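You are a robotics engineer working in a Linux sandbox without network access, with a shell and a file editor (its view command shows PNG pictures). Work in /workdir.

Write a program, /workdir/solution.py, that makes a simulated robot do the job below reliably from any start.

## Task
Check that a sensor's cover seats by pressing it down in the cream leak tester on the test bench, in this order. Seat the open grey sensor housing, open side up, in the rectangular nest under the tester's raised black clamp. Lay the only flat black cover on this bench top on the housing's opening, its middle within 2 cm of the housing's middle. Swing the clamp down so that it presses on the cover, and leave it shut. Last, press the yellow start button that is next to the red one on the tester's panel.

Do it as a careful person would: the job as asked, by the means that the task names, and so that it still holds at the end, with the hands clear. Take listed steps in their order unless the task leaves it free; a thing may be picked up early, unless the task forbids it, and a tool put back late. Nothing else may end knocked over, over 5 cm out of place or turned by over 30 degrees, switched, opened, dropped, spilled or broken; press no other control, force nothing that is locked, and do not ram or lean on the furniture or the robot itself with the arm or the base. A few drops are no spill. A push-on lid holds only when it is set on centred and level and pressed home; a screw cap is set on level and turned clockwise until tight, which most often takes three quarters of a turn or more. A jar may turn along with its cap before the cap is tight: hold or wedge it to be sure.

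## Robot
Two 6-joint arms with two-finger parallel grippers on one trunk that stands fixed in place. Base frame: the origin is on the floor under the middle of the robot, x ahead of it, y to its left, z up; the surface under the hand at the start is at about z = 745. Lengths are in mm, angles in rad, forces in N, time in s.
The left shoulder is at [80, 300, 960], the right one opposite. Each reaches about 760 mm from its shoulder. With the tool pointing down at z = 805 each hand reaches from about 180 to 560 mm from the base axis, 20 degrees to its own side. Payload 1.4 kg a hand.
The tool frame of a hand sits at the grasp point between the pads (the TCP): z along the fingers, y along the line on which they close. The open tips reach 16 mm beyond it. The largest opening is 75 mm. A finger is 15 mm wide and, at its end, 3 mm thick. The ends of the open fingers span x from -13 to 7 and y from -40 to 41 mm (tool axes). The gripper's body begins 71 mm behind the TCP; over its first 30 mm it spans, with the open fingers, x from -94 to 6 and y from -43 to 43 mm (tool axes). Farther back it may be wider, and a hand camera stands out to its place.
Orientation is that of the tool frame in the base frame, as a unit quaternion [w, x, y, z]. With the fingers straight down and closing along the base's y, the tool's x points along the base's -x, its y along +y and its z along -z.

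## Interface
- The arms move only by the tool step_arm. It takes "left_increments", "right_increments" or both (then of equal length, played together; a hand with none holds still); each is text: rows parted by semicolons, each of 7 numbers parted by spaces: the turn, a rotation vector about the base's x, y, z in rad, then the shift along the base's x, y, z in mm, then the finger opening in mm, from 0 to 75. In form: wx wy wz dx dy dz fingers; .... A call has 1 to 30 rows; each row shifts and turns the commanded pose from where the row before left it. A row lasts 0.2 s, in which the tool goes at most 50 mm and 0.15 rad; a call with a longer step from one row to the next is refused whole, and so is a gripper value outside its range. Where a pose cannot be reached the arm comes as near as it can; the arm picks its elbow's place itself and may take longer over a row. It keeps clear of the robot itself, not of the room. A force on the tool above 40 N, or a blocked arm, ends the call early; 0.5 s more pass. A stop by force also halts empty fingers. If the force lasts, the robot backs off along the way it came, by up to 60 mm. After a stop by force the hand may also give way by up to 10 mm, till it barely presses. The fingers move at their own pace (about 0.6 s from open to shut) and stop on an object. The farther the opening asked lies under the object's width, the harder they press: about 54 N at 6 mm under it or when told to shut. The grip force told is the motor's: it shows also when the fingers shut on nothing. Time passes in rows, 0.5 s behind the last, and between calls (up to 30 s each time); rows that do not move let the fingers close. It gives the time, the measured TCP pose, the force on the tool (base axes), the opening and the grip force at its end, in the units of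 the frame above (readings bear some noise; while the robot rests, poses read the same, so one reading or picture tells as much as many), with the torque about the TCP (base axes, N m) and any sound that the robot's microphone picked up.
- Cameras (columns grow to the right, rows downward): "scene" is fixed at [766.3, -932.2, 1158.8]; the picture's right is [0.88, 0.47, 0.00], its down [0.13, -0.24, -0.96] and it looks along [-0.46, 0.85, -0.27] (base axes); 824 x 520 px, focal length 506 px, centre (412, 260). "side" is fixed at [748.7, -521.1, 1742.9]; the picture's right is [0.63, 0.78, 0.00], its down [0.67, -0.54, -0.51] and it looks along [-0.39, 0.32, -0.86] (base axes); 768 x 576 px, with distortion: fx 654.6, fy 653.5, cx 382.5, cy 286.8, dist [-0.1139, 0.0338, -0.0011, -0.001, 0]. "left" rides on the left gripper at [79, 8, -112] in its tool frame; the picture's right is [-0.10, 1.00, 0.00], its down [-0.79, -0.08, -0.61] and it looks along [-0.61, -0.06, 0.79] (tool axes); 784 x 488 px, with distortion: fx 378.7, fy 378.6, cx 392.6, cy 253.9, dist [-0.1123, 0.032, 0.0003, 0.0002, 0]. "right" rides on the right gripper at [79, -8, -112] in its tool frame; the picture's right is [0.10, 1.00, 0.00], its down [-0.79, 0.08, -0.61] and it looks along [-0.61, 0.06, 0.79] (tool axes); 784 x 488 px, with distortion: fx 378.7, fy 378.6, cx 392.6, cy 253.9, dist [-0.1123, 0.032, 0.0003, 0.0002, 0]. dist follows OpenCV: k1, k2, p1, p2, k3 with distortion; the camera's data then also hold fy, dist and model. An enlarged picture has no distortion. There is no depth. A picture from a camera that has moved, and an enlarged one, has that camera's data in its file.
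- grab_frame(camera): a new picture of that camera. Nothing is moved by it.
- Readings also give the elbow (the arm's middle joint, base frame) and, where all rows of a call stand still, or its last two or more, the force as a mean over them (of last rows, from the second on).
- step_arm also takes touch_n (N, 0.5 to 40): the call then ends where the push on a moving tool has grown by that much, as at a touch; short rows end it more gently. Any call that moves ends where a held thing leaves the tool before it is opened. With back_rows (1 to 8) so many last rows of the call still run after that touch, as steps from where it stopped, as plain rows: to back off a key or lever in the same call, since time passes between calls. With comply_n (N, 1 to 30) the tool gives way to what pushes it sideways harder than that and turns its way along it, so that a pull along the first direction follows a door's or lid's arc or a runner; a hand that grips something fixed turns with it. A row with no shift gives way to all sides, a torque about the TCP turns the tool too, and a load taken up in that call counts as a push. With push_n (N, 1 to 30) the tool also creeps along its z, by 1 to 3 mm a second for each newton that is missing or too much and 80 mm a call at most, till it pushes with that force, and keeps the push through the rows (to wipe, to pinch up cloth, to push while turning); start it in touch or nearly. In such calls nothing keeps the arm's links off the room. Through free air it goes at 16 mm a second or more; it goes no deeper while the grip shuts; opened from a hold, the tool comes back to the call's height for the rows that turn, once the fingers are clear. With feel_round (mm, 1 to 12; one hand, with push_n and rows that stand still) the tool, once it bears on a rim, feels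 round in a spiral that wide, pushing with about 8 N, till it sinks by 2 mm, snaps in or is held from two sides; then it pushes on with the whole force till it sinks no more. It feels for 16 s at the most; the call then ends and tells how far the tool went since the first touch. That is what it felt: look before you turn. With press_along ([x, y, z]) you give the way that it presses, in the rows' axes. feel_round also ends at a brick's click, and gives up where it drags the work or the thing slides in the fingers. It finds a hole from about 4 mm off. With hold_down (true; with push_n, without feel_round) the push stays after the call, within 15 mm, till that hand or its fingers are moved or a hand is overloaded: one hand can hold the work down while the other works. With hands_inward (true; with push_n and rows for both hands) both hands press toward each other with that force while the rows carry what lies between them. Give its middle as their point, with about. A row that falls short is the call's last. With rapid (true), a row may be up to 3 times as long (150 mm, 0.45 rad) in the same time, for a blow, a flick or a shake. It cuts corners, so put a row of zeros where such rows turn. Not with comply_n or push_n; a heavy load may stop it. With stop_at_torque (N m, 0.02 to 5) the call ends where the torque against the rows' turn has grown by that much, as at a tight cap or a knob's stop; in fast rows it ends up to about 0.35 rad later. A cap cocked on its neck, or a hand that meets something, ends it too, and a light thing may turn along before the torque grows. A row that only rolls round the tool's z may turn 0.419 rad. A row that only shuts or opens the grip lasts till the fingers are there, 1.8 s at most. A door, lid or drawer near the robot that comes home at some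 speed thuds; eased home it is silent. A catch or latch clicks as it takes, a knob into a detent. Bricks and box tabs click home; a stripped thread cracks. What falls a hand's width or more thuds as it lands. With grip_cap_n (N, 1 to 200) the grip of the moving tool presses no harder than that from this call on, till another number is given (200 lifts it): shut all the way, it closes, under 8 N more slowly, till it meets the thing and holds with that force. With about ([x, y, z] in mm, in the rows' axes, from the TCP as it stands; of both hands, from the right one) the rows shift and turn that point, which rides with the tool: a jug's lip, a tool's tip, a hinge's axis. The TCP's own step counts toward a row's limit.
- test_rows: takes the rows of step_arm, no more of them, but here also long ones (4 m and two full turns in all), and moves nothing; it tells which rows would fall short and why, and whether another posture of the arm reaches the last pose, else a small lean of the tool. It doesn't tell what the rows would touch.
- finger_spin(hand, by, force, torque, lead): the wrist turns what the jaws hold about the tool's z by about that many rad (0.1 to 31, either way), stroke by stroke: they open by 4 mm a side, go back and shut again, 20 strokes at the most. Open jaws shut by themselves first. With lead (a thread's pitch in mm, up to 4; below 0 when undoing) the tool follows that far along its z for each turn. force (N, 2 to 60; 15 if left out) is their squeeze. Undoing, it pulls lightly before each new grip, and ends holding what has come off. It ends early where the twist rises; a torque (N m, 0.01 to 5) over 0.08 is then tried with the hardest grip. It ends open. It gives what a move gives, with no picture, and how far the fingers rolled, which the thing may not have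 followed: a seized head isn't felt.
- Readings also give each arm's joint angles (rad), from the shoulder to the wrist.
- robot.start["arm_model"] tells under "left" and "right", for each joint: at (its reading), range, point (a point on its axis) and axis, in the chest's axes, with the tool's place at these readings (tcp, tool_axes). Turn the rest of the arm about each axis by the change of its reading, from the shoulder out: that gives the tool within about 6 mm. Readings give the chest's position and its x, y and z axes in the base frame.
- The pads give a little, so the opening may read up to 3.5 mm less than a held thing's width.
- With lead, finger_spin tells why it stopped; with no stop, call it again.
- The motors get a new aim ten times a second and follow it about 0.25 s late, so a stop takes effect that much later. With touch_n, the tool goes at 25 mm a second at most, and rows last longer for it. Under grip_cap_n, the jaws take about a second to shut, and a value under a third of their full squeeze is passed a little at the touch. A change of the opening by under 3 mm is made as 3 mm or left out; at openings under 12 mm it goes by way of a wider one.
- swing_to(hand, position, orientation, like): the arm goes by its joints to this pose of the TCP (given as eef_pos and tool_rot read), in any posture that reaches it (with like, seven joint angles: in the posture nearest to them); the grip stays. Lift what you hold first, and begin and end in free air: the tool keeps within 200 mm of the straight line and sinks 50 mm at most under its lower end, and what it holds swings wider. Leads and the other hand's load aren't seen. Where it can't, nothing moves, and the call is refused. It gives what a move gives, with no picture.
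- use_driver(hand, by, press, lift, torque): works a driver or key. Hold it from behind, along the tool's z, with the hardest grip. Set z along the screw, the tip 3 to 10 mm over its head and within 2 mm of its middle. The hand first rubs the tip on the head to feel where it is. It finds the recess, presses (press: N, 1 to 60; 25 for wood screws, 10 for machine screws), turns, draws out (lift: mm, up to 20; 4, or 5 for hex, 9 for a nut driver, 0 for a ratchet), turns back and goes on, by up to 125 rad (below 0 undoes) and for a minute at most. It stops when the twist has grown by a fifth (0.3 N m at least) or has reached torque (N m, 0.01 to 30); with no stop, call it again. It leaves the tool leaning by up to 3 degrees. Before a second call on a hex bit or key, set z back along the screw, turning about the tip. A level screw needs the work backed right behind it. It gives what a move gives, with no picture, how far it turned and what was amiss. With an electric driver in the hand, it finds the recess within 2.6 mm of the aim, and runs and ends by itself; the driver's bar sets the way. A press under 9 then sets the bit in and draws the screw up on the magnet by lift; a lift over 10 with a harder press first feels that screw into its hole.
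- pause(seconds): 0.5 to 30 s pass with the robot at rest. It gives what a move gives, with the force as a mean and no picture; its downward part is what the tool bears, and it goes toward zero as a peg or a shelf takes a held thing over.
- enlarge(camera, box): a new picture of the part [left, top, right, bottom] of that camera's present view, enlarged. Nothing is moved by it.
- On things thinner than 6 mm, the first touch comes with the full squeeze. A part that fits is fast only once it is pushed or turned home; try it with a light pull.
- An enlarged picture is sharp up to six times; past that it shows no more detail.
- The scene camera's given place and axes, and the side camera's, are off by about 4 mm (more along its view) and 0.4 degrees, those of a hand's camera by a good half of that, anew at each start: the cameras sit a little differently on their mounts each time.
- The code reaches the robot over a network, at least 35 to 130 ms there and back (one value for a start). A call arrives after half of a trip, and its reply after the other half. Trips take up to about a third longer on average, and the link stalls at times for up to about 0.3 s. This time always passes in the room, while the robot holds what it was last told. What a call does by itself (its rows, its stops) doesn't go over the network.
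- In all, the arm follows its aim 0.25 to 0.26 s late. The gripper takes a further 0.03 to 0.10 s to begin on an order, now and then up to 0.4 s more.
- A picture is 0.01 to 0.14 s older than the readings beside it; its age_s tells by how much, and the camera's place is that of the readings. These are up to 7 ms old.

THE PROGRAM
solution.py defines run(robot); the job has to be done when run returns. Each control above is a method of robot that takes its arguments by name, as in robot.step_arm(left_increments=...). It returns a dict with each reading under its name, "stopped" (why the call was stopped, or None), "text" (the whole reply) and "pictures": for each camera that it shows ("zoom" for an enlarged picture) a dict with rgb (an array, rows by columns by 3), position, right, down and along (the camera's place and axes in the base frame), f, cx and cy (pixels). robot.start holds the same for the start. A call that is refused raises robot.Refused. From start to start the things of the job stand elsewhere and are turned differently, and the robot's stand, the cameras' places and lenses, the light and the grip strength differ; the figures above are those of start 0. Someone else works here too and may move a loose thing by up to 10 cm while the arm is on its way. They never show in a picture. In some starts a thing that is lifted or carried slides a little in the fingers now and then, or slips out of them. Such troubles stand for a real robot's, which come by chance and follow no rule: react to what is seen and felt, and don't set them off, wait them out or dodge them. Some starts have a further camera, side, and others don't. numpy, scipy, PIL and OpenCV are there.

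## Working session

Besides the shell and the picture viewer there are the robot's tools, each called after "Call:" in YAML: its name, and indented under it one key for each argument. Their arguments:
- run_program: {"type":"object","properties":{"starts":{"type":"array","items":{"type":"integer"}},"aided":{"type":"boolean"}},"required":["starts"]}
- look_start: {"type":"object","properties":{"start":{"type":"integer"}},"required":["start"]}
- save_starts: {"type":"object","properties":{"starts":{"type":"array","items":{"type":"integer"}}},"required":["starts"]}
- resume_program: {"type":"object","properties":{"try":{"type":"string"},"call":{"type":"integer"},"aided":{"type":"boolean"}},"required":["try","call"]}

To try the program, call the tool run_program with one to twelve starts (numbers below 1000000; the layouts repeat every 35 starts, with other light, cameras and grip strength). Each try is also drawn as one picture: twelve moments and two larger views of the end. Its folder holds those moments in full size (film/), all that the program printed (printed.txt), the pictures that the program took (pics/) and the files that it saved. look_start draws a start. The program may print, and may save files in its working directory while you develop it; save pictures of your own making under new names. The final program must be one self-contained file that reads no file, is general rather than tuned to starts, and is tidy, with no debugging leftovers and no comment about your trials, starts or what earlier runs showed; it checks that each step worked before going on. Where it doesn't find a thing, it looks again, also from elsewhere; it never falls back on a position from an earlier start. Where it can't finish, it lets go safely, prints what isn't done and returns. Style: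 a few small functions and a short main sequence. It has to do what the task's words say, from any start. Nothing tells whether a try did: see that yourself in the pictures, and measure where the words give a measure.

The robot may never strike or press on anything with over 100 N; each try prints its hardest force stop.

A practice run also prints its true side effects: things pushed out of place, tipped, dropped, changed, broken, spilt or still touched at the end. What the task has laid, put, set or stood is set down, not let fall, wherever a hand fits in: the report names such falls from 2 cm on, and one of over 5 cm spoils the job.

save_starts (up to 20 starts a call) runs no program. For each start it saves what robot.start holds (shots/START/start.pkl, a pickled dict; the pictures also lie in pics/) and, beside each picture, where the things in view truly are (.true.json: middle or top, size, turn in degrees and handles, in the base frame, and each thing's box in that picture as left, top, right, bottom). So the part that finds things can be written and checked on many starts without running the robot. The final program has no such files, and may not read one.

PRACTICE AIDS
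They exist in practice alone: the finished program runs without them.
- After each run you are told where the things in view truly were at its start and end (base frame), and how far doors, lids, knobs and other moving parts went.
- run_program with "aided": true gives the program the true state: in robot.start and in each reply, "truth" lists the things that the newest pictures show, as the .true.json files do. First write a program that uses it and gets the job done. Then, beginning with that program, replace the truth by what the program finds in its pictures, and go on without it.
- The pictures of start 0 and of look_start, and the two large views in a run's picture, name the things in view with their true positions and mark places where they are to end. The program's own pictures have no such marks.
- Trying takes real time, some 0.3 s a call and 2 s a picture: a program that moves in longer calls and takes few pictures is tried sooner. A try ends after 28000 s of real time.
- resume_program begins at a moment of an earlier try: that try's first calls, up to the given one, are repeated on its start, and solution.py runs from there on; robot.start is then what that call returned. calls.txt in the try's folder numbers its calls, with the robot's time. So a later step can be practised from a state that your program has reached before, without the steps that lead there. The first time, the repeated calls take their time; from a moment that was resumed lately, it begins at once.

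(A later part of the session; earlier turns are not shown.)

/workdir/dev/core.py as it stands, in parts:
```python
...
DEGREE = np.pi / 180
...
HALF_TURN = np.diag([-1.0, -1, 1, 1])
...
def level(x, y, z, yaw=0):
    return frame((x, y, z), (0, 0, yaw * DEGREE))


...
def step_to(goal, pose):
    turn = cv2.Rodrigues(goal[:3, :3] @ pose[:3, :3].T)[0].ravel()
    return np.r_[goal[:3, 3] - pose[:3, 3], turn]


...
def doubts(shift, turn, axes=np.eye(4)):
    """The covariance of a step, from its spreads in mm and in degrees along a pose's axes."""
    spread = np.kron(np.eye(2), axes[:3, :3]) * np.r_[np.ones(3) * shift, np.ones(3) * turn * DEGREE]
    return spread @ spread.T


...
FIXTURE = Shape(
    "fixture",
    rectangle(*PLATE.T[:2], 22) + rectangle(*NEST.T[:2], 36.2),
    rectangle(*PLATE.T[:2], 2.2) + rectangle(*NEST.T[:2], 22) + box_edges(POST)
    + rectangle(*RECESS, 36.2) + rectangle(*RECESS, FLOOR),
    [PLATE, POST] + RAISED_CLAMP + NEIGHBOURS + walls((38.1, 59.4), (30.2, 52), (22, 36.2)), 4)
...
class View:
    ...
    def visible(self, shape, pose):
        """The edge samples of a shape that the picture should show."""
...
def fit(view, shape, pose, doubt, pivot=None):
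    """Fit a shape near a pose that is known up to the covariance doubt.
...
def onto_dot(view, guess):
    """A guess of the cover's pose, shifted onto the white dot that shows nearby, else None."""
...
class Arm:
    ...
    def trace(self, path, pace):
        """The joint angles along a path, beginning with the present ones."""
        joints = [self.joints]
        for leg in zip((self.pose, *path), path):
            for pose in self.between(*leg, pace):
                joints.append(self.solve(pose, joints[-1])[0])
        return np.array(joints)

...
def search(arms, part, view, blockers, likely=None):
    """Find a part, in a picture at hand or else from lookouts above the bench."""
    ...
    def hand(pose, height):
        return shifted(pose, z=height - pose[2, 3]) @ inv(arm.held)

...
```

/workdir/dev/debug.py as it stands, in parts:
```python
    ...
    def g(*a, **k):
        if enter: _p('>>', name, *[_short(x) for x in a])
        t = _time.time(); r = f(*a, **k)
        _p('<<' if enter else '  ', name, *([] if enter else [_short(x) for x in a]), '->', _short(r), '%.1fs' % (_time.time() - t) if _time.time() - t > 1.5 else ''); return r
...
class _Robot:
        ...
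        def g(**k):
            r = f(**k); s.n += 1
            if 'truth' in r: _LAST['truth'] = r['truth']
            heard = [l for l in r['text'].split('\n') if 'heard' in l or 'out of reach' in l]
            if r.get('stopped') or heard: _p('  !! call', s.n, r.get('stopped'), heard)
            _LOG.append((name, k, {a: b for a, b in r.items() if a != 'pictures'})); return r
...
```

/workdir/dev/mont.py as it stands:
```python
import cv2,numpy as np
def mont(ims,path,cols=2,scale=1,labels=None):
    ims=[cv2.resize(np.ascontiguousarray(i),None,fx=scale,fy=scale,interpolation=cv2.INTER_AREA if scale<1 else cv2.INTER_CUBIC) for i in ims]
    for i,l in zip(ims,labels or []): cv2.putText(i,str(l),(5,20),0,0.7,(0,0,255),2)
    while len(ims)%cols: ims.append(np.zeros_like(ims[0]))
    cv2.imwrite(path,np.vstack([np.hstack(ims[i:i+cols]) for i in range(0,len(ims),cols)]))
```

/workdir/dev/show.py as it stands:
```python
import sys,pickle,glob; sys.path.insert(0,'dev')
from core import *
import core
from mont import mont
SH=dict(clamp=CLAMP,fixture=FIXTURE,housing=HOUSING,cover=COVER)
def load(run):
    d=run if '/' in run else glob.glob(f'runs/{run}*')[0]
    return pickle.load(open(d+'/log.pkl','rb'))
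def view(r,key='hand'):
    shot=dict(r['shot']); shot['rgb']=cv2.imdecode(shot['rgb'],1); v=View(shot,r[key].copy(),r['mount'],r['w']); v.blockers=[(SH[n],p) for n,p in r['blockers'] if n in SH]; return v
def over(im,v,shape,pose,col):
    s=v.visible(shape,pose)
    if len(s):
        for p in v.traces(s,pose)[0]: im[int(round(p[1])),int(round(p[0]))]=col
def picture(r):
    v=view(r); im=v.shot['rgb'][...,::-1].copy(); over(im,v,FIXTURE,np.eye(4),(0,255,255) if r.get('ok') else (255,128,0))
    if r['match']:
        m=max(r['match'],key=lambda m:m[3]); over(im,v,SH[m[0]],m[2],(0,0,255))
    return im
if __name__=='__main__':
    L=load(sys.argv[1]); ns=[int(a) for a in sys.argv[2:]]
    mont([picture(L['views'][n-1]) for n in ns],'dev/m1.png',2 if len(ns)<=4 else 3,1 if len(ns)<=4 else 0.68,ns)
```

View /workdir/dev/m1.png

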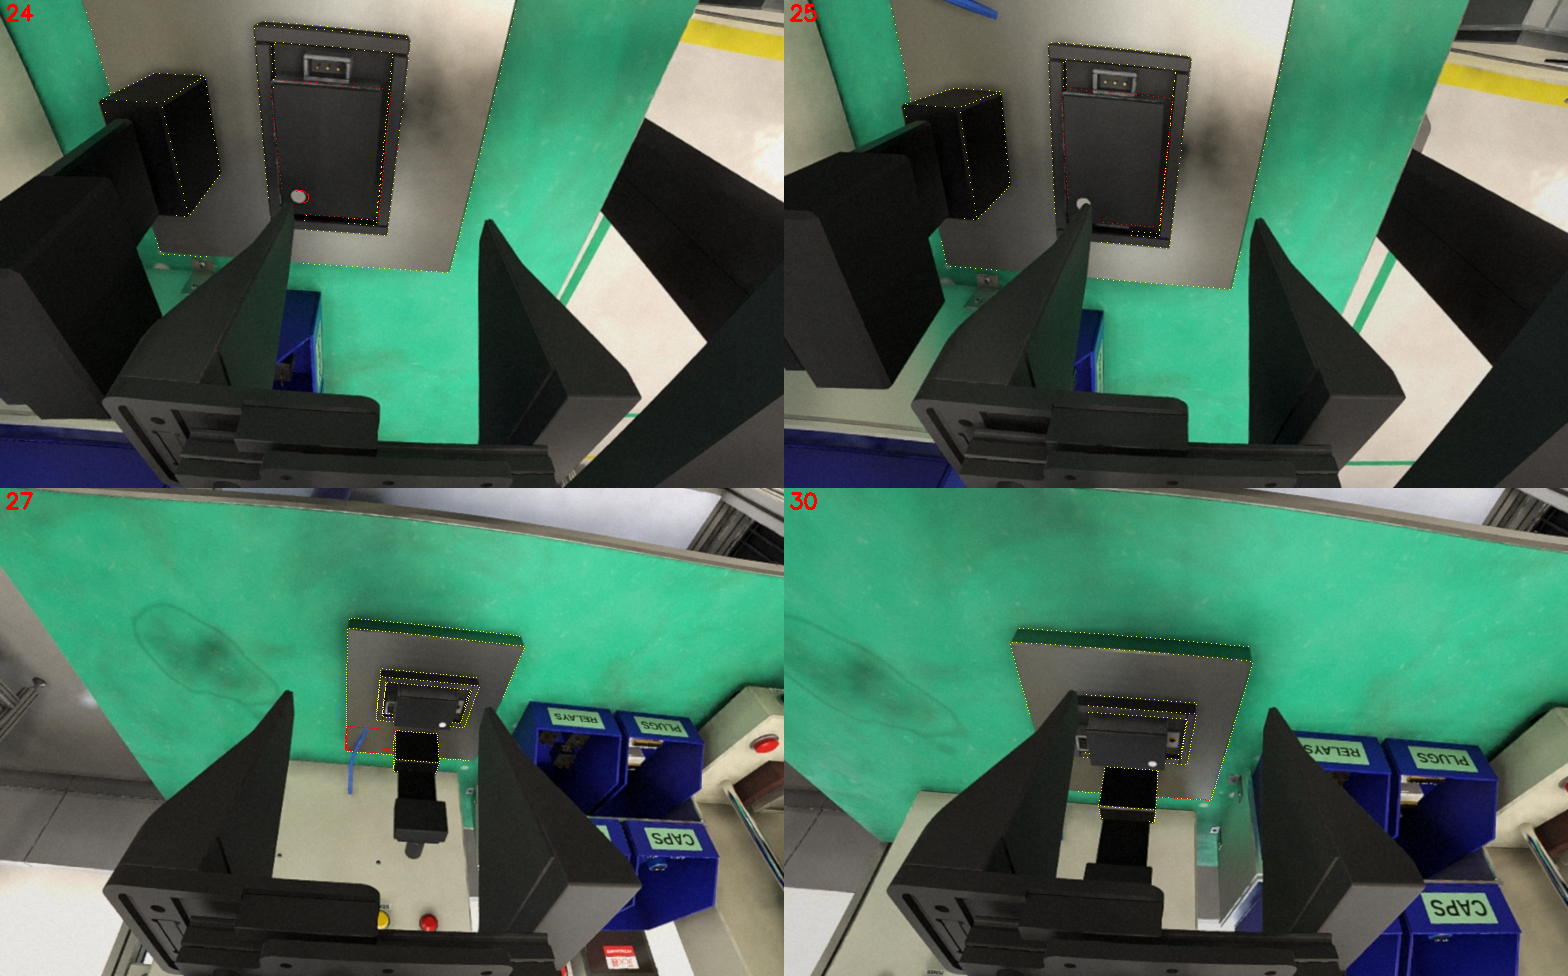

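```bash
cd /workdir; cat > dev/fq.py <<'E'
import sys; sys.path.insert(0,'dev')
from show import *
from multiprocessing import Pool
np.set_printoptions(precision=1,suppress=True,linewidth=200)
def job(d):
    L=load(d); out=[]
    for r in L['views']:
        if 0<r.get('q',0)<0.68:
            v=view(r,'hand0'); f,n,q=fit(v,FIXTURE,np.eye(4),doubts(4,1),v.hand[:3,3]); s=step_to(inv(f)@v.hand,v.hand)
            out.append((q,d[5:],r['n'],len(v.visible(FIXTURE,np.eye(4)))/len(FIXTURE.edges),s[:3],s[3:]/DEGREE,np.sqrt(np.diag(n))[:3]))
    return out,[r.get('q',0) for r in L['views']]
with Pool(8) as p: R=p.map(job,sorted(glob.glob('runs/019*')+glob.glob('runs/020*')+glob.glob('runs/015*')))
print(np.histogram(sum([r[1] for r in R],[]),[0,.01,.4,.5,.55,.6,.65,.68,.72,.8,1])[0])
for o in sorted(sum([r[0] for r in R],[]),key=lambda o:o[0]): print('%.2f %s v%d seen %.2f'%o[:4],*o[4:])
E
nproc; OMP_NUM_THREADS=1 python3 dev/fq.py
python3 - <<'E'
import re,glob,numpy as np
for d in sorted(glob.glob('/workdir/runs/01[59]*')+glob.glob('/workdir/runs/02*')):
    last=None; input_=False; prev=''
    for l in open(d+'/trace.txt'):
        m=re.search(r'match \w+ \(.*in tool \[(.*)\]',l)
        if m: prev=np.array(m[1].split(),float)
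        if l.startswith('>> put'): input_=True; last=prev
        if l.startswith('<< put'): input_=False
        if input_ and m:
            if np.linalg.norm(prev-last)>2: print(d[-11:],last,prev)
            last=prev
E
```

```text
2
[354   0   0   1   0   4   5  22 124 240]
0.52 020_start15 v11 seen 0.44 [-10.3  -1.   -5.2] [ 1.1 -4.3  0.4] [0.6 0.8 1. ]
0.61 020_start17 v15 seen 0.43 [0.3 0.2 1.3] [ 0.3  0.3 -0. ] [0.2 0.2 0.1]
0.63 020_start17 v16 seen 0.38 [ 0.  -0.4  0.5] [0.4 0.2 0. ] [0.1 0.1 0.1]
0.64 020_start22 v14 seen 0.40 [-0.4 -3.8 -2.7] [-0.1  0.5 -0.2] [0.8 1.  1.4]
0.65 019_start12 v3 seen 0.17 [ -5.8 -12.2  -6.7] [ 0.5 -1.   0.3] [0.6 0.7 1.7]
0.66 020_start17 v13 seen 0.37 [-0.7 -2.3 -1.9] [ 0.  -0.  -0.1] [0.4 0.4 0.2]
0.67 019_start9 v22 seen 0.23 [-0.3  1.8 -1.1] [ 0.2 -0.4  0.2] [0.3 0.3 1. ]
0.67 019_start7 v10 seen 0.32 [ 3.2 -0.5  1.7] [0.  0.2 0.3] [0.9 0.8 1.4]
0.68 015_start3 v7 seen 0.29 [ 0.1 -0.7 -2.3] [-0.1  0.4 -0.1] [0.1 0.1 0.1]
0.68 015_start0 v10 seen 0.26 [-9.7  9.4  0.5] [-1.8 -1.8 -1. ] [0.6 0.6 1.6]
/015_start3 [-1.4  0.3 15.2] [-0.3 -0.3 12.5]
/015_start3 [-0.7 -0.3 12.2] [-1.7  0.1 14.1]
/015_start3 [-1.7  0.2 14.2] [-2.7  1.2 16.3]
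019_start10 [ 2.3  2.7 12.2] [ 0.9  2.3 15.2]
019_start12 [-1.3  2.1 18.4] [-3.1  2.1 20. ]
019_start12 [-3.4  2.1 20.5] [-2.3  1.7 18.6]
019_start13 [ 0.   0.4 16.7] [-1.6  0.2 18.2]
020_start15 [ 1.2 -0.1 18. ] [-0.3 -0.2 19.7]
020_start15 [-0.3 -0.2 19.7] [ 1.1  0.1 16.8]
020_start15 [ 1.1  0.1 17. ] [ 0.2 -0.1 18.8]
020_start19 [-0.4 -0.1 17.1] [-2.5 -0.2 19.2]
020_start21 [ 0.2 -0.  17.4] [-1.3 -0.1 18.9]
```

```bash
cd /workdir; for r in 22 21; do awk '/>> bring.*cover/{n=1} n&&/>> steer/{k=1} k' runs/020_start$r/trace.txt | sed -e 's/ corr .*//' -e 's/\[\[housing.*//' | cut -c1-130 | awk '/>> shut_clamp/{exit} {print}' | tail -17; echo; done
```

```text
     move r 1 (-0.1 -0.7 69.8 | yaw -90.5 tilt 0.9) err [ 0.9 -1.3 -1.4] 0.5 F [5. 1. 6.] w 50.7 t 179.9
     move r 1 (-0.1 -0.7 69.8 | yaw -90.5 tilt 0.9) err [ 0.3 -0.2 -1.3] 0.4 F [2. 0. 4.] w 50.7 t 181.1
  look v30 right (-0.3 0.7 72.1 | yaw -90.6 tilt 1.5) fix q 0.69
    match cover (-0.1 1.4 54.8 | yaw 89.8 tilt 0.6) q 0.90 in tool [ 0.2  0.1 17.3]
<< steer -> True 10.3s
<< put -> True 40.6s
>> let_go right cover
     move r 1 (-0.1 2.2 83.3 | yaw -90.4 tilt 1.7) err [2.8 0.8 5.2] 0.6 F [ 1.  0. -2.] w 59.7 t 186.3
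     move r 1 (-0.1 2.2 83.3 | yaw -90.4 tilt 1.7) err [1.3 0.5 0.2] 0.5 F [-4. -2. -2.] w 59.7 t 187.5
     move r 2 (-30.1 2.2 136.0 | yaw -90.4 tilt 1.7) err [1.1 0.4 3.5] 0.5 F [-0.  0. -2.] w 59.7 t 190.5
<< let_go -> None 13.2s
  look v31 right (-29.3 0.1 131.9 | yaw -90.7 tilt 1.2) fix q 0.83
>> search [right, left] cover v31 
    match cover (-0.8 2.1 56.5 | yaw 90.0 tilt 0.5) q 0.78 in tool [ 0.7 28.2 75.6]
<< search -> (-0.8 2.1 56.5 | yaw 90.0 tilt 0.5) 
   lies_at (-0.8 2.1 56.5 | yaw 90.0 tilt 0.5) (0.0 -0.3 53.5 | yaw -90.0 tilt 0.3) 7 -> True 
<< bring -> (-0.8 2.1 56.5 | yaw 90.0 tilt 0.5) 85.3s

     move r 1 (-0.3 1.6 68.5 | yaw -91.3 tilt 3.1) err [-0.9 -1.4 -3.9] 0.7 F [4. 1. 3.] w 50.8 t 201.3
  look v29 right (0.4 3.6 72.5 | yaw -91.6 tilt 2.2) fix q 0.81
    match cover (-0.2 2.6 55.6 | yaw -90.6 tilt 1.2) q 0.98 in tool [-0.4 -0.5 17. ]
<< steer -> True 10.2s
<< put -> True 78.9s
>> let_go right cover
     move r 1 (-0.4 3.8 84.7 | yaw -91.6 tilt 2.0) err [ 2.  -0.5  4.3] 0.5 F [ 9.  2. -0.] w 59.7 t 205.6
     move r 1 (-0.4 3.8 84.7 | yaw -91.6 tilt 2.0) err [1.5 0.9 0.9] 0.5 F [-12.  -4.  -2.] w 59.7 t 206.7
     move r 1 (-0.4 3.8 84.7 | yaw -91.6 tilt 2.0) err [ 1.2  1.1 -0.5] 0.4 F [-9. -2. -2.] w 59.7 t 207.9
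     move r 2 (-30.4 3.8 136.0 | yaw -91.6 tilt 2.0) err [0.8 0.5 4.7] 0.4 F [5. 1. 0.] w 59.8 t 210.8
<< let_go -> None 13.2s
  look v30 right (-30.4 1.6 130.4 | yaw -91.6 tilt 2.6) fix q 0.87
>> search [right, left] cover v30 
    match cover (-4.9 2.4 52.5 | yaw -92.0 tilt 1.5) q 0.91 in tool [ 4.9 26.4 77.4]
<< search -> (-4.9 2.4 52.5 | yaw -92.0 tilt 1.5) 
   lies_at (-4.9 2.4 52.5 | yaw -92.0 tilt 1.5) (-0.8 0.1 53.0 | yaw -90.6 tilt 0.4) 7 -> True 
<< bring -> (-4.9 2.4 52.5 | yaw -92.0 tilt 1.5) 123.5s
```

```bash
cd /workdir; cat > dev/dot.py <<'E'
import sys,re; sys.path.insert(0,'dev')
from show import *
np.set_printoptions(precision=1,suppress=True,linewidth=200)
for d in sorted(glob.glob('runs/020*')+glob.glob('runs/019*')):
    L=load(d); V=L['views']; T=open(d+'/trace.txt').read()
    k=[i for i,v in enumerate(V) if v['by']=='steer' and v['match'] and v['match'][0][0]=='cover']
    if not k: continue
    i=k[-1]; m=V[i]['match'][-1]; g=level(0,0,52.5,np.degrees(np.arctan2(m[2][1,0],m[2][0,0])))
    out=[]
    for r in V[i:i+3]+([V[26],V[29],V[30]] if '18' in d else []):
        p=onto_dot(view(r),g); o=onto_dot(view(r),g@HALF_TURN); out.append(f"{r['by'][:5]} {None if p is None else p[:2,3]}"+('' if o is None else f' OTHER {o[:2,3]}'))
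    print(d[5:],*out)
E
python3 dev/dot.py
```

```text
019_start10 steer [1.3 2.5] bring [-2.8  0.1] shut_ [-3. -0.]
019_start12 steer [ 2.4 -2.4] bring [ 4.  -0.3] shut_ [4. 0.]
019_start13 steer [ 0.  -0.7] bring [-0.   0.6] shut_ [-0.  1.]
019_start14 steer [ 1.9 -3.8] bring [ 2.6 -2.9] shut_ [ 2.5 -2.3]
019_start7 steer [ 2.  -3.4] bring [ 1.6 -2.9] shut_ [ 1.7 -2.8]
019_start8 steer [-4.8 -0. ] bring [-5.   0.6] shut_ [-5.1  0.9]
019_start9 steer [ 2.  -1.5] bring [3.  0.4] shut_ [2.9 0.9]
020_start11 steer [-2.2 -4.2] bring [-1.6 -1.9] shut_ [-1.5 -1.5]
020_start15 steer [-4.1  0.3] bring [-5.   2.7] shut_ [-4.3  2.8]
020_start16 steer [ 1.4 -0. ] bring [-2.1  2.1] shut_ [-3.  2.]
020_start17 steer [ 2.6 -1. ] bring [ 0.1 -0.1] shut_ [ 0.4 -0. ]
020_start18 steer [0.2 0.6] bring [-2. -1.] take None searc [-0.5 -0.5] searc [-0.5 -0.8] searc None
020_start19 steer [-1.1  0.3] bring [-1.1  1.8] shut_ [-1.4  2.2]
020_start20 steer [-1.  -0.7] bring [-0.9  0.9] shut_ [-0.9  1.3]
020_start21 steer [-0.3  0.4] bring [-5.1  3.1] shut_ [-5.2  3.7]
020_start22 steer [0.2 0.6] bring [0.3 1. ] shut_ [0.5 1. ] OTHER [-15.9 -15.6]
020_start23 steer [ 0.9 -0.2] bring [0.3 0. ] shut_ [-0.   0.2] OTHER [ -3.2 -15.9]
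```

```bash
cd /workdir; for d in runs/020_start{15,16,17,19,21,22} runs/019_start10; do grep -A3 ">> let_go" $d/trace.txt | grep -v "move . 2\|^--\|<<" | sed -e 's/ t [0-9.]*$//' -e 's/ *move . 1//' -e 's/| yaw.*)//' -e 's/ w [0-9.]*//' -e 's/>> let_go//' | tr '\n' ' ' | sed -e 's/ right/\nR/g' -e 's/ left/\nL/g' | cut -c1-175; done; awk '/>> shut_clamp/{k=1} />> press_start/{exit} k' runs/020_start22/trace.txt | grep "push\|move\|!!" | cut -c1-130
```

```text
L housing  (-109.6 174.0 48.2  err [ 1.3 -1.5  5.1] 0.5 F [-4.  2. -1.]  (-109.6 174.0 48.2  err [-0.6 -0.2 -3. ] 0.3 F [ 3. -2. -1.]  (-109.6 174.0 48.2  err [-0.8  0.1 -3.1]
R housing  (-3.1 1.5 79.3  err [2.8 0.9 6.1] 0.5 F [ 1.  0. -2.]  (-3.1 1.5 79.3  err [ 0.7  0.2 -2. ] 0.2 F [-4. -2. -4.]  (-3.1 1.5 79.3  err [ 0.4  0.1 -1.7] 0.2 F [-6. -3.
R cover  (-4.9 2.5 82.3  err [1.8 0.6 4.5] 0.5 F [-2. -1. -1.]  (-4.9 2.5 82.3  err [ 0.1 -0.3 -0.4] 0.3 F [-8. -2. -1.] 

R housing  (0.4 -3.3 77.8  err [2.1 0.5 4.1] 0.5 F [ 2. -0. -3.]  (0.4 -3.3 77.8  err [-0.3 -0.1 -0.3] 0.1 F [ 2.  0. -1.] 
R cover  (-0.9 2.4 85.1  err [1.7 2.3 5.4] 0.8 F [ 1.  0. -2.]  (-0.9 2.4 85.1  err [ 0.5  0.8 -0.3] 0.3 F [ 0.  0. -2.] 

R housing  (-121.5 158.0 58.7  err [0.3 1.5 3.7] 0.3 F [ 3.  3. -3.]  (-121.5 158.0 58.7  err [-1.4 -1.6 -3.1] 0.3 F [ 7.  6. -1.]  (-121.5 158.0 58.7  err [ 0.9  0.3 -0.2] 0.
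R housing  (2.4 -5.3 79.6  err [ 3.   1.7 14.8] 1.1 F [ 4.  1. -7.]  (2.4 -5.3 79.6  err [ 4.1  1.7 13.5] 1.8 F [ 7.  2. -9.]  (2.4 -5.3 79.6  err [ 3.5  2.5 12.1] 1.7 F [  6.
R housing  (2.1 -1.7 81.2  err [1.5 0.4 5.4] 0.8 F [-1. -1. -2.]  (2.1 -1.7 81.2  err [-0.1 -0.   1.5] 0.3 F [ 2.  0. -2.] 
R cover  (2.2 -0.1 81.9  err [2.4 0.5 6.1] 0.7 F [-2.  0. -0.]  (2.2 -0.1 81.9  err [1.7 0.4 3.5] 0.6 F [-2.  0. -2.]  (2.2 -0.1 81.9  err [ 1.8 -1.6  3.4] 0.6 F [ 4.  1. -3.]

L housing  (-110.4 176.2 44.9  err [ 2.9 -1.8  4.5] 0.6 F [ 0. -0. -3.]  (-110.4 176.2 44.9  err [-1.2  0.7 -1.8] 0.1 F [ 1.  0. -1.]  (-110.4 176.2 44.9  err [ 0.3 -1.2 -0.4]
R housing  (-0.8 -3.1 80.0  err [2.4 0.6 4.9] 0.8 F [ 0.  1. -2.]  (-0.8 -3.1 80.0  err [-1.5 -0.4 -3. ] 0.4 F [11.  2. -1.]  (-0.8 -3.1 80.0  err [-1.2 -0.3 -3.4] 0.4 F [10. 
R cover  (-1.0 2.3 83.4  err [1.2 0.4 1.1] 0.5 F [ 4.  2. -1.] 

L housing  (-111.9 175.7 45.6  err [ 1.2 -0.8  4. ] 0.5 F [ 0. -1. -3.]  (-111.9 175.7 45.6  err [-2.2  0.8 -2.9] 0.5 F [ 6. -4. -2.]  (-111.9 175.7 45.6  err [-0.2  0.1 -1.9]
R housing  (0.1 -4.4 77.8  err [-0.1  2.  20.4] 1.0 F [-0. -0. -9.]  (0.1 -4.4 77.8  err [ 0.3  1.9 20.1] 1.3 F [ -2.   0. -14.]  (0.1 -4.4 77.8  err [-0.2  2.7 19.9] 2.0 F [-
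R cover  (-0.4 3.8 84.7  err [ 2.  -0.5  4.3] 0.5 F [ 9.  2. -0.]  (-0.4 3.8 84.7  err [1.5 0.9 0.9] 0.5 F [-12.  -4.  -2.]  (-0.4 3.8 84.7  err [ 1.2  1.1 -0.5] 0.4 F [-9. -2

R housing  (-89.2 232.0 57.4  err [0.3 0.3 1.5] 0.2 F [-2. -3. -2.] 
L housing  (-109.2 208.5 46.3  err [ 0.2 -0.7  2.8] 0.3 F [ 0.  0. -2.]  (-109.2 208.5 46.3  err [ 0.8 -1.1  1.9] 0.4 F [ 1. -0. -2.]  (-109.2 208.5 46.3  err [-1.9  1.3 -3.3]
R housing  (2.7 1.1 78.3  err [4.1 0.9 6.7] 0.9 F [ 0.  0. -2.]  (2.7 1.1 78.3  err [3.6 1.  3. ] 0.9 F [-4. -2. -5.]  (2.7 1.1 78.3  err [2.5 1.2 2.2] 0.8 F [ 2.  1. -4.] 
R cover  (-0.1 2.2 83.3  err [2.8 0.8 5.2] 0.6 F [ 1.  0. -2.]  (-0.1 2.2 83.3  err [1.3 0.5 0.2] 0.5 F [-4. -2. -2.] 

R housing  (-163.9 182.6 66.9  err [1.2 0.3 4.4] 0.7 F [-1.  2. -2.]  (-163.9 182.6 66.9  err [-1.  -1.6 -3.1] 0.4 F [ 0.  2. -1.]  (-163.9 182.6 66.9  err [-0.3 -0.4 -1. ] 0.
R housing  (3.3 -0.0 77.8  err [1.3 0.6 4.3] 0.6 F [ 0.  0. -2.]  (3.3 -0.0 77.8  err [ 1.2 -0.4  0.8] 0.3 F [ 1.  1. -2.] 
R cover  (4.4 2.5 84.7  err [1.5 0.5 9.3] 0.7 F [-3. -1. -5.]  (4.4 2.5 84.7  err [2.1 0.6 9.1] 1.1 F [-0. -1. -7.]  (4.4 2.5 84.7  err [1.8 0.7 8.3] 1.1 F [ 7.  2. -9.] 
     move r 1 (-139.2 0.0 193.1 | yaw -0.0 tilt 35.0) err [-0.  -0.1 -0.7] 0.2 F [3. 2. 1.] w 74.7 t 197.9
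     move r 1 (97.3 0.0 225.3 | yaw -0.0 tilt 45.0) err [2.2 0.1 1.6] 0.2 F [-5. -2. -0.] w 28.3 t 201.9
     move r 1 (97.3 0.0 210.3 | yaw -0.0 tilt 45.0) err [ 0.4 -0.   2.6] 0.3 F [-2. -0.  2.] w 28.3 t 203.3
     move r 1 (97.3 0.0 210.3 | yaw -0.0 tilt 45.0) err [0.7 0.4 3.4] 0.4 F [-4. -0. -0.] w 28.3 t 204.5
     move r 1 (97.3 0.0 210.3 | yaw -0.0 tilt 45.0) err [-0.6 -0.3  3.8] 0.4 F [-4.  0.  0.] w 28.3 t 205.7
     move r 1 (97.3 0.0 210.3 | yaw -0.0 tilt 45.0) err [-0.6 -0.3  2.7] 0.3 F [3. 2. 0.] w 28.3 t 206.9
     move r 1 (95.3 0.0 186.5 | yaw -0.0 tilt 45.0) err [ 0.1 -0.2  1. ] 0.1 F [4. 1. 0.] w 28.3 t 208.9
     push [ 90.8  -0.8 178. ] err [-13.2   0.9  -4. ] [-0.4  3.   0.1] F [ 3. -1. -0.] lag [ 0.3 -0.6  0.1  3.5 -0.4  0.3] t 211.2
     push [ 62.7  -1.1 169.2] err [1.1 1.1 0.5] [ 0.2 -0.3  0.1] F [7. 2. 0.] lag [ 0.3 -0.6  0.   3.2 -0.5  0.3] t 213.4
     push [ 40.9  -1.3 159.4] err [-0.3  1.3 -2.1] [-0.   0.3  0.3] F [-0. -1. -1.] lag [ 0.4 -0.2 -0.1  3.3 -0.7  0.1] t 215.8
     push [ 21.4  -0.6 150.1] err [ 4.4  0.5 -6.5] [ 0.1 -0.2  0.1] F [-4. -4. -0.] lag [ 0.3  0.8 -0.2  2.  -0.8 -0.1] t 218.1
     push [  9.5   1.1 124.9] err [ 4.8 -1.2  1.9] [ 0.3 -0.9 -0.3] F [-5. -2.  0.] lag [-0.1  0.8 -0.4  1.3 -0.8 -0.2] t 220.3
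     push [  2.5   1.1 102.9] err [ 3.  -1.1 -0.3] [ 0.3 -0.5 -0.4] F [-3. -1.  1.] lag [-0.4  0.8 -0.3  0.6 -0.8  0. ] t 222.6
  !! call 132 None ['heard: click']
     push [-4.9 -1.5 91.6] err [ 8.1  1.4 11.1] [ 0.4 -2.2  0.1] F [-2. -1.  1.] lag [-0.4  1.2 -0.5  0.6 -0.6 -0.2] t 224.0
     push [-5.6 -1.6 90.3] err [8.7 1.5 1.2] [ 0.2 -2.5 -0.1] F [-4. -1.  6.] lag [-0.3  2.1  0.8 -1.5  0.1 -0.3] t 225.4
     push [-5.3 -1.5 89.4] err [8.5 1.5 0.8] [ 0.  -2.1 -0.1] F [ 4.  1. 14.] lag [-0.3  3.2  1.5 -3.1  0.8 -0.3] t 226.8
     move r 1 (-19.5 0.6 167.2 | yaw 0.3 tilt 13.1) err [1.7 3.3 4.5] 0.6 F [-1. -2. -2.] w 28.3 t 230.0
     move r 1 (-139.2 0.0 193.1 | yaw -0.0 tilt 35.0) err [ 0.3 -1.1  0.4] 0.1 F [2. 2. 1.] w 75.0 t 232.4
```

```bash
cd /workdir; awk '/>> put right/{n++} n==1' runs/020_start21/trace.txt | sed -e 's/ corr .*//' -e 's/\[\[housing.*//' | cut -c1-130 | awk '/>> bring/{exit} {print}' | tail -19; ls runs/020_start21/film; python3 - <<'E'
import pickle
L=pickle.load(open('/workdir/runs/020_start21/log.pkl','rb'))
for i,(n,k,r) in enumerate(L['calls']):
    if n=='step_arm' and 'right_ft_force' in r and r['right_ft_force'][2]<-8: print(i+1,r['clock'],r['right_ft_force'],r['right_moment'])
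E
python3 -c "
import json;d=json.load(open('/workdir/runs/020_start21/pics/000_scene.json'));print(d)"; ls runs/020_start21/pics | head -8
```

```text
     move r 1 (-0.1 -4.3 52.1 | yaw -90.1 tilt 10.4) err [-0.4 -0.2 -2.3] 0.3 F [-4. -1.  2.] w 51.1 t 122.4
     move r 1 (-0.1 -4.3 52.1 | yaw -90.1 tilt 10.4) err [-0.3  0.4 -1.7] 0.3 F [ 0. -0.  2.] w 51.1 t 123.6
     move r 1 (-0.1 -4.3 52.1 | yaw -90.1 tilt 10.4) err [-0.1  0.2 -2.4] 0.6 F [4. 1. 4.] w 51.1 t 124.8
  look v18 right (0.8 -4.6 55.6 | yaw -90.4 tilt 10.8) fix q 0.88
    match housing (1.3 -0.1 31.6 | yaw -90.2 tilt 0.8) q 0.81 in tool [-0.1  0.2 24.5]
<< steer -> True 9.6s
<< put -> True 62.5s
>> let_go right housing
     move r 1 (0.1 -4.4 77.8 | yaw -90.4 tilt 10.9) err [-0.1  2.  20.4] 1.0 F [-0. -0. -9.] w 54.3 t 134.1
     move r 1 (0.1 -4.4 77.8 | yaw -90.4 tilt 10.9) err [ 0.3  1.9 20.1] 1.3 F [ -2.   0. -14.] w 54.3 t 135.9
     move r 1 (0.1 -4.4 77.8 | yaw -90.4 tilt 10.9) err [-0.2  2.7 19.9] 2.0 F [-10.   0. -20.] w 54.3 t 137.6
     move r 2 (-29.9 -4.4 132.8 | yaw -90.4 tilt 10.9) err [ 1.1 -2.2 -1. ] 3.4 F [ 0.  0. -2.] w 60.1 t 141.0
<< let_go -> None 23.3s
  look v19 right (-30.5 -0.3 136.3 | yaw -89.9 tilt 14.2) fix q 0.88
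>> search [right, left] housing v19 [] (0.0 0.0 30.0 | yaw -90.0 tilt 0.0)
    match housing (-0.8 -0.1 31.0 | yaw -90.6 tilt 0.4) q 0.84 in tool [-25.5  31.5 101.6]
<< search -> (-0.8 -0.1 31.0 | yaw -90.6 tilt 0.4) 
   lies_at (-0.8 -0.1 31.0 | yaw -90.6 tilt 0.4) (0.0 0.0 30.0 | yaw 90.0 tilt 0.0) 3.20 -> True 
<< bring -> (-0.8 -0.1 31.0 | yaw -90.6 tilt 0.4) 226.4s
00_0s.png
01_26s.png
02_43s.png
03_59s.png
04_80s.png
05_100s.png
06_112s.png
07_134s.png
08_160s.png
09_192s.png
10_230s.png
11_268s.png
78 134.1 [-0.3, -0.3, -8.8] [0.24, -0.27, -0.11]
79 135.9 [-2.3, 0.3, -13.8] [0.25, 0.28, 0.21]
80 137.6 [-9.5, 0.2, -19.6] [0.31, -0.34, -0.09]
{'position': [571.1, -1667.3, 1286.2], 'right': [0.9937, 0.1117, 0.0], 'down': [0.024, -0.2134, -0.9767], 'along': [-0.1091, 0.9706, -0.2147], 'f': 714.3, 'cx': 412.0, 'cy': 260.0, 'age_s': 0.075}
000_left.json
000_left.png
000_right.json
000_right.png
000_scene.json
000_scene.png
000_side.json
000_side.png
```

```bash
cd /workdir; for d in runs/020* runs/019* runs/015*; do python3 - $d <<'E'
import sys,re
L=open(sys.argv[1]+'/trace.txt').read().split('\n')
for i,l in enumerate(L):
    if l.startswith('>> let_go right') and 'True' in L[i-1]:
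        m=re.search(r'match (\w+) \((\S+) (\S+) (\S+) .*in tool \[(.*)\]',L[i-3])
        mv=[re.search(r'tilt (\S+)\) err \[ *(\S+) +(\S+) +(\S+?) *\].*F \[.* (\S+?) *\] w (\S+)',x) for x in L[i+1:i+4] if 'move r 1' in x]
        if m and abs(float(m[2]))<20 and mv and (float(mv[0][4])>6.2 or float(mv[0][6])<59 or float(mv[-1][4])>2.5): print(sys.argv[1][5:],m[1],m[2],m[4],'tool',m[5],'pitch',mv[0][1],[(x[2],x[4],x[5],x[6]) for x in mv])
E
done
```

```text
020_start17 housing -0.9 31.3 tool  4.   0.2 25.6 pitch 20.2 [('3.', '14.8', '-7.', '60.4'), ('4.1', '13.5', '-9.', '60.4'), ('3.5', '12.1', '-12.', '60.4')]
020_start17 cover 2.1 54.3 tool -0.4  0.  18.7 pitch 2.1 [('2.4', '6.1', '-0.', '59.7'), ('1.7', '3.5', '-2.', '59.7'), ('1.8', '3.4', '-3.', '59.7')]
020_start18 cover 0.2 54.1 tool  0.4  0.  17.5 pitch 1.9 [('2.8', '5.3', '-3.', '59.7'), ('3.1', '3.6', '-5.', '59.9'), ('3.', '2.9', '-6.', '59.9')]
020_start21 housing 1.3 31.6 tool -0.1  0.2 24.5 pitch 10.9 [('-0.1', '20.4', '-9.', '54.3'), ('0.3', '20.1', '-14.', '54.3'), ('-0.2', '19.9', '-20.', '54.3')]
020_start22 housing 0.8 31.8 tool  1.4  0.1 23.7 pitch 0.9 [('4.1', '6.7', '-2.', '60.1'), ('3.6', '3.', '-5.', '60.3'), ('2.5', '2.2', '-4.', '60.1')]
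019_start10 cover 1.2 53.2 tool  0.9  2.3 15.2 pitch 1.9 [('1.5', '9.3', '-5.', '60.1'), ('2.1', '9.1', '-7.', '60.1'), ('1.8', '8.3', '-9.', '60.1')]
019_start11 housing 1.3 31.9 tool -1.2 -0.4 25.8 pitch 9.5 [('-0.2', '18.3', '-8.', '53.8'), ('0.6', '17.4', '-16.', '53.8'), ('0.7', '16.8', '-22.', '54.0')]
019_start12 housing -0.6 32.3 tool -1.6  2.1 25.9 pitch 0.5 [('4.2', '8.3', '-2.', '60.3'), ('0.1', '-0.7', '-4.', '60.3')]
019_start12 cover 2.8 56.2 tool -0.9  1.7 17.2 pitch 2.3 [('1.2', '5.3', '-2.', '59.7'), ('2.2', '5.1', '-4.', '60.0'), ('1.9', '4.8', '-3.', '60.0')]
019_start13 cover -0.0 54.5 tool -1.2  0.  17.4 pitch 1.2 [('2.9', '7.9', '-2.', '59.8'), ('-0.', '-1.1', '-1.', '59.8')]
019_start7 cover 1.8 54.4 tool  0.6 -1.6 17.3 pitch 1.2 [('2.5', '7.2', '-2.', '59.7'), ('1.6', '3.4', '-2.', '59.8'), ('1.7', '3.9', '-2.', '59.7')]
019_start8 housing 1.9 31.0 tool  8.1 -0.7 28.1 pitch 31.1 [('2.6', '7.2', '-4.', '60.1'), ('2.8', '1.7', '-3.', '60.1'), ('1.9', '0.2', '-2.', '60.1')]
019_start9 housing 2.3 32.0 tool  1.   0.1 26.1 pitch 0.4 [('2.6', '6.6', '-2.', '60.0'), ('0.2', '0.1', '-4.', '60.0')]
015_start0 housing 0.6 31.8 tool  1.8  0.8 24.2 pitch 0.7 [('2.', '5.1', '-2.', '60.2'), ('1.8', '2.7', '-3.', '60.2'), ('0.8', '3.1', '-4.', '60.2')]
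015_start3 cover 2.3 59.0 tool -2.7  1.2 16.3 pitch 14.8 [('3.7', '7.5', '-2.', '59.8'), ('-0.1', '-1.', '-3.', '59.8')]
015_start4 housing 1.0 31.2 tool -2.2 -0.1 24.9 pitch 1.3 [('2.8', '6.3', '-3.', '60.2'), ('0.2', '-0.3', '-3.', '60.2')]
015_start5 housing -0.9 32.0 tool -1.1 -0.6 28.  pitch 0.8 [('3.6', '7.5', '-2.', '60.1'), ('0.8', '-2.4', '-3.', '60.0'), ('0.9', '-1.9', '-1.', '60.0')]
015_start6 housing -0.1 31.7 tool -0.9  0.7 26.  pitch 0.4 [('2.6', '6.9', '-2.', '59.9'), ('2.', '0.1', '-2.', '59.9'), ('2.1', '-0.4', '-2.', '59.9')]
015_start6 cover 0.4 53.2 tool -3.   0.5 16.8 pitch 1.7 [('2.8', '7.2', '-2.', '59.7'), ('0.4', '-0.2', '-2.', '59.7')]
```

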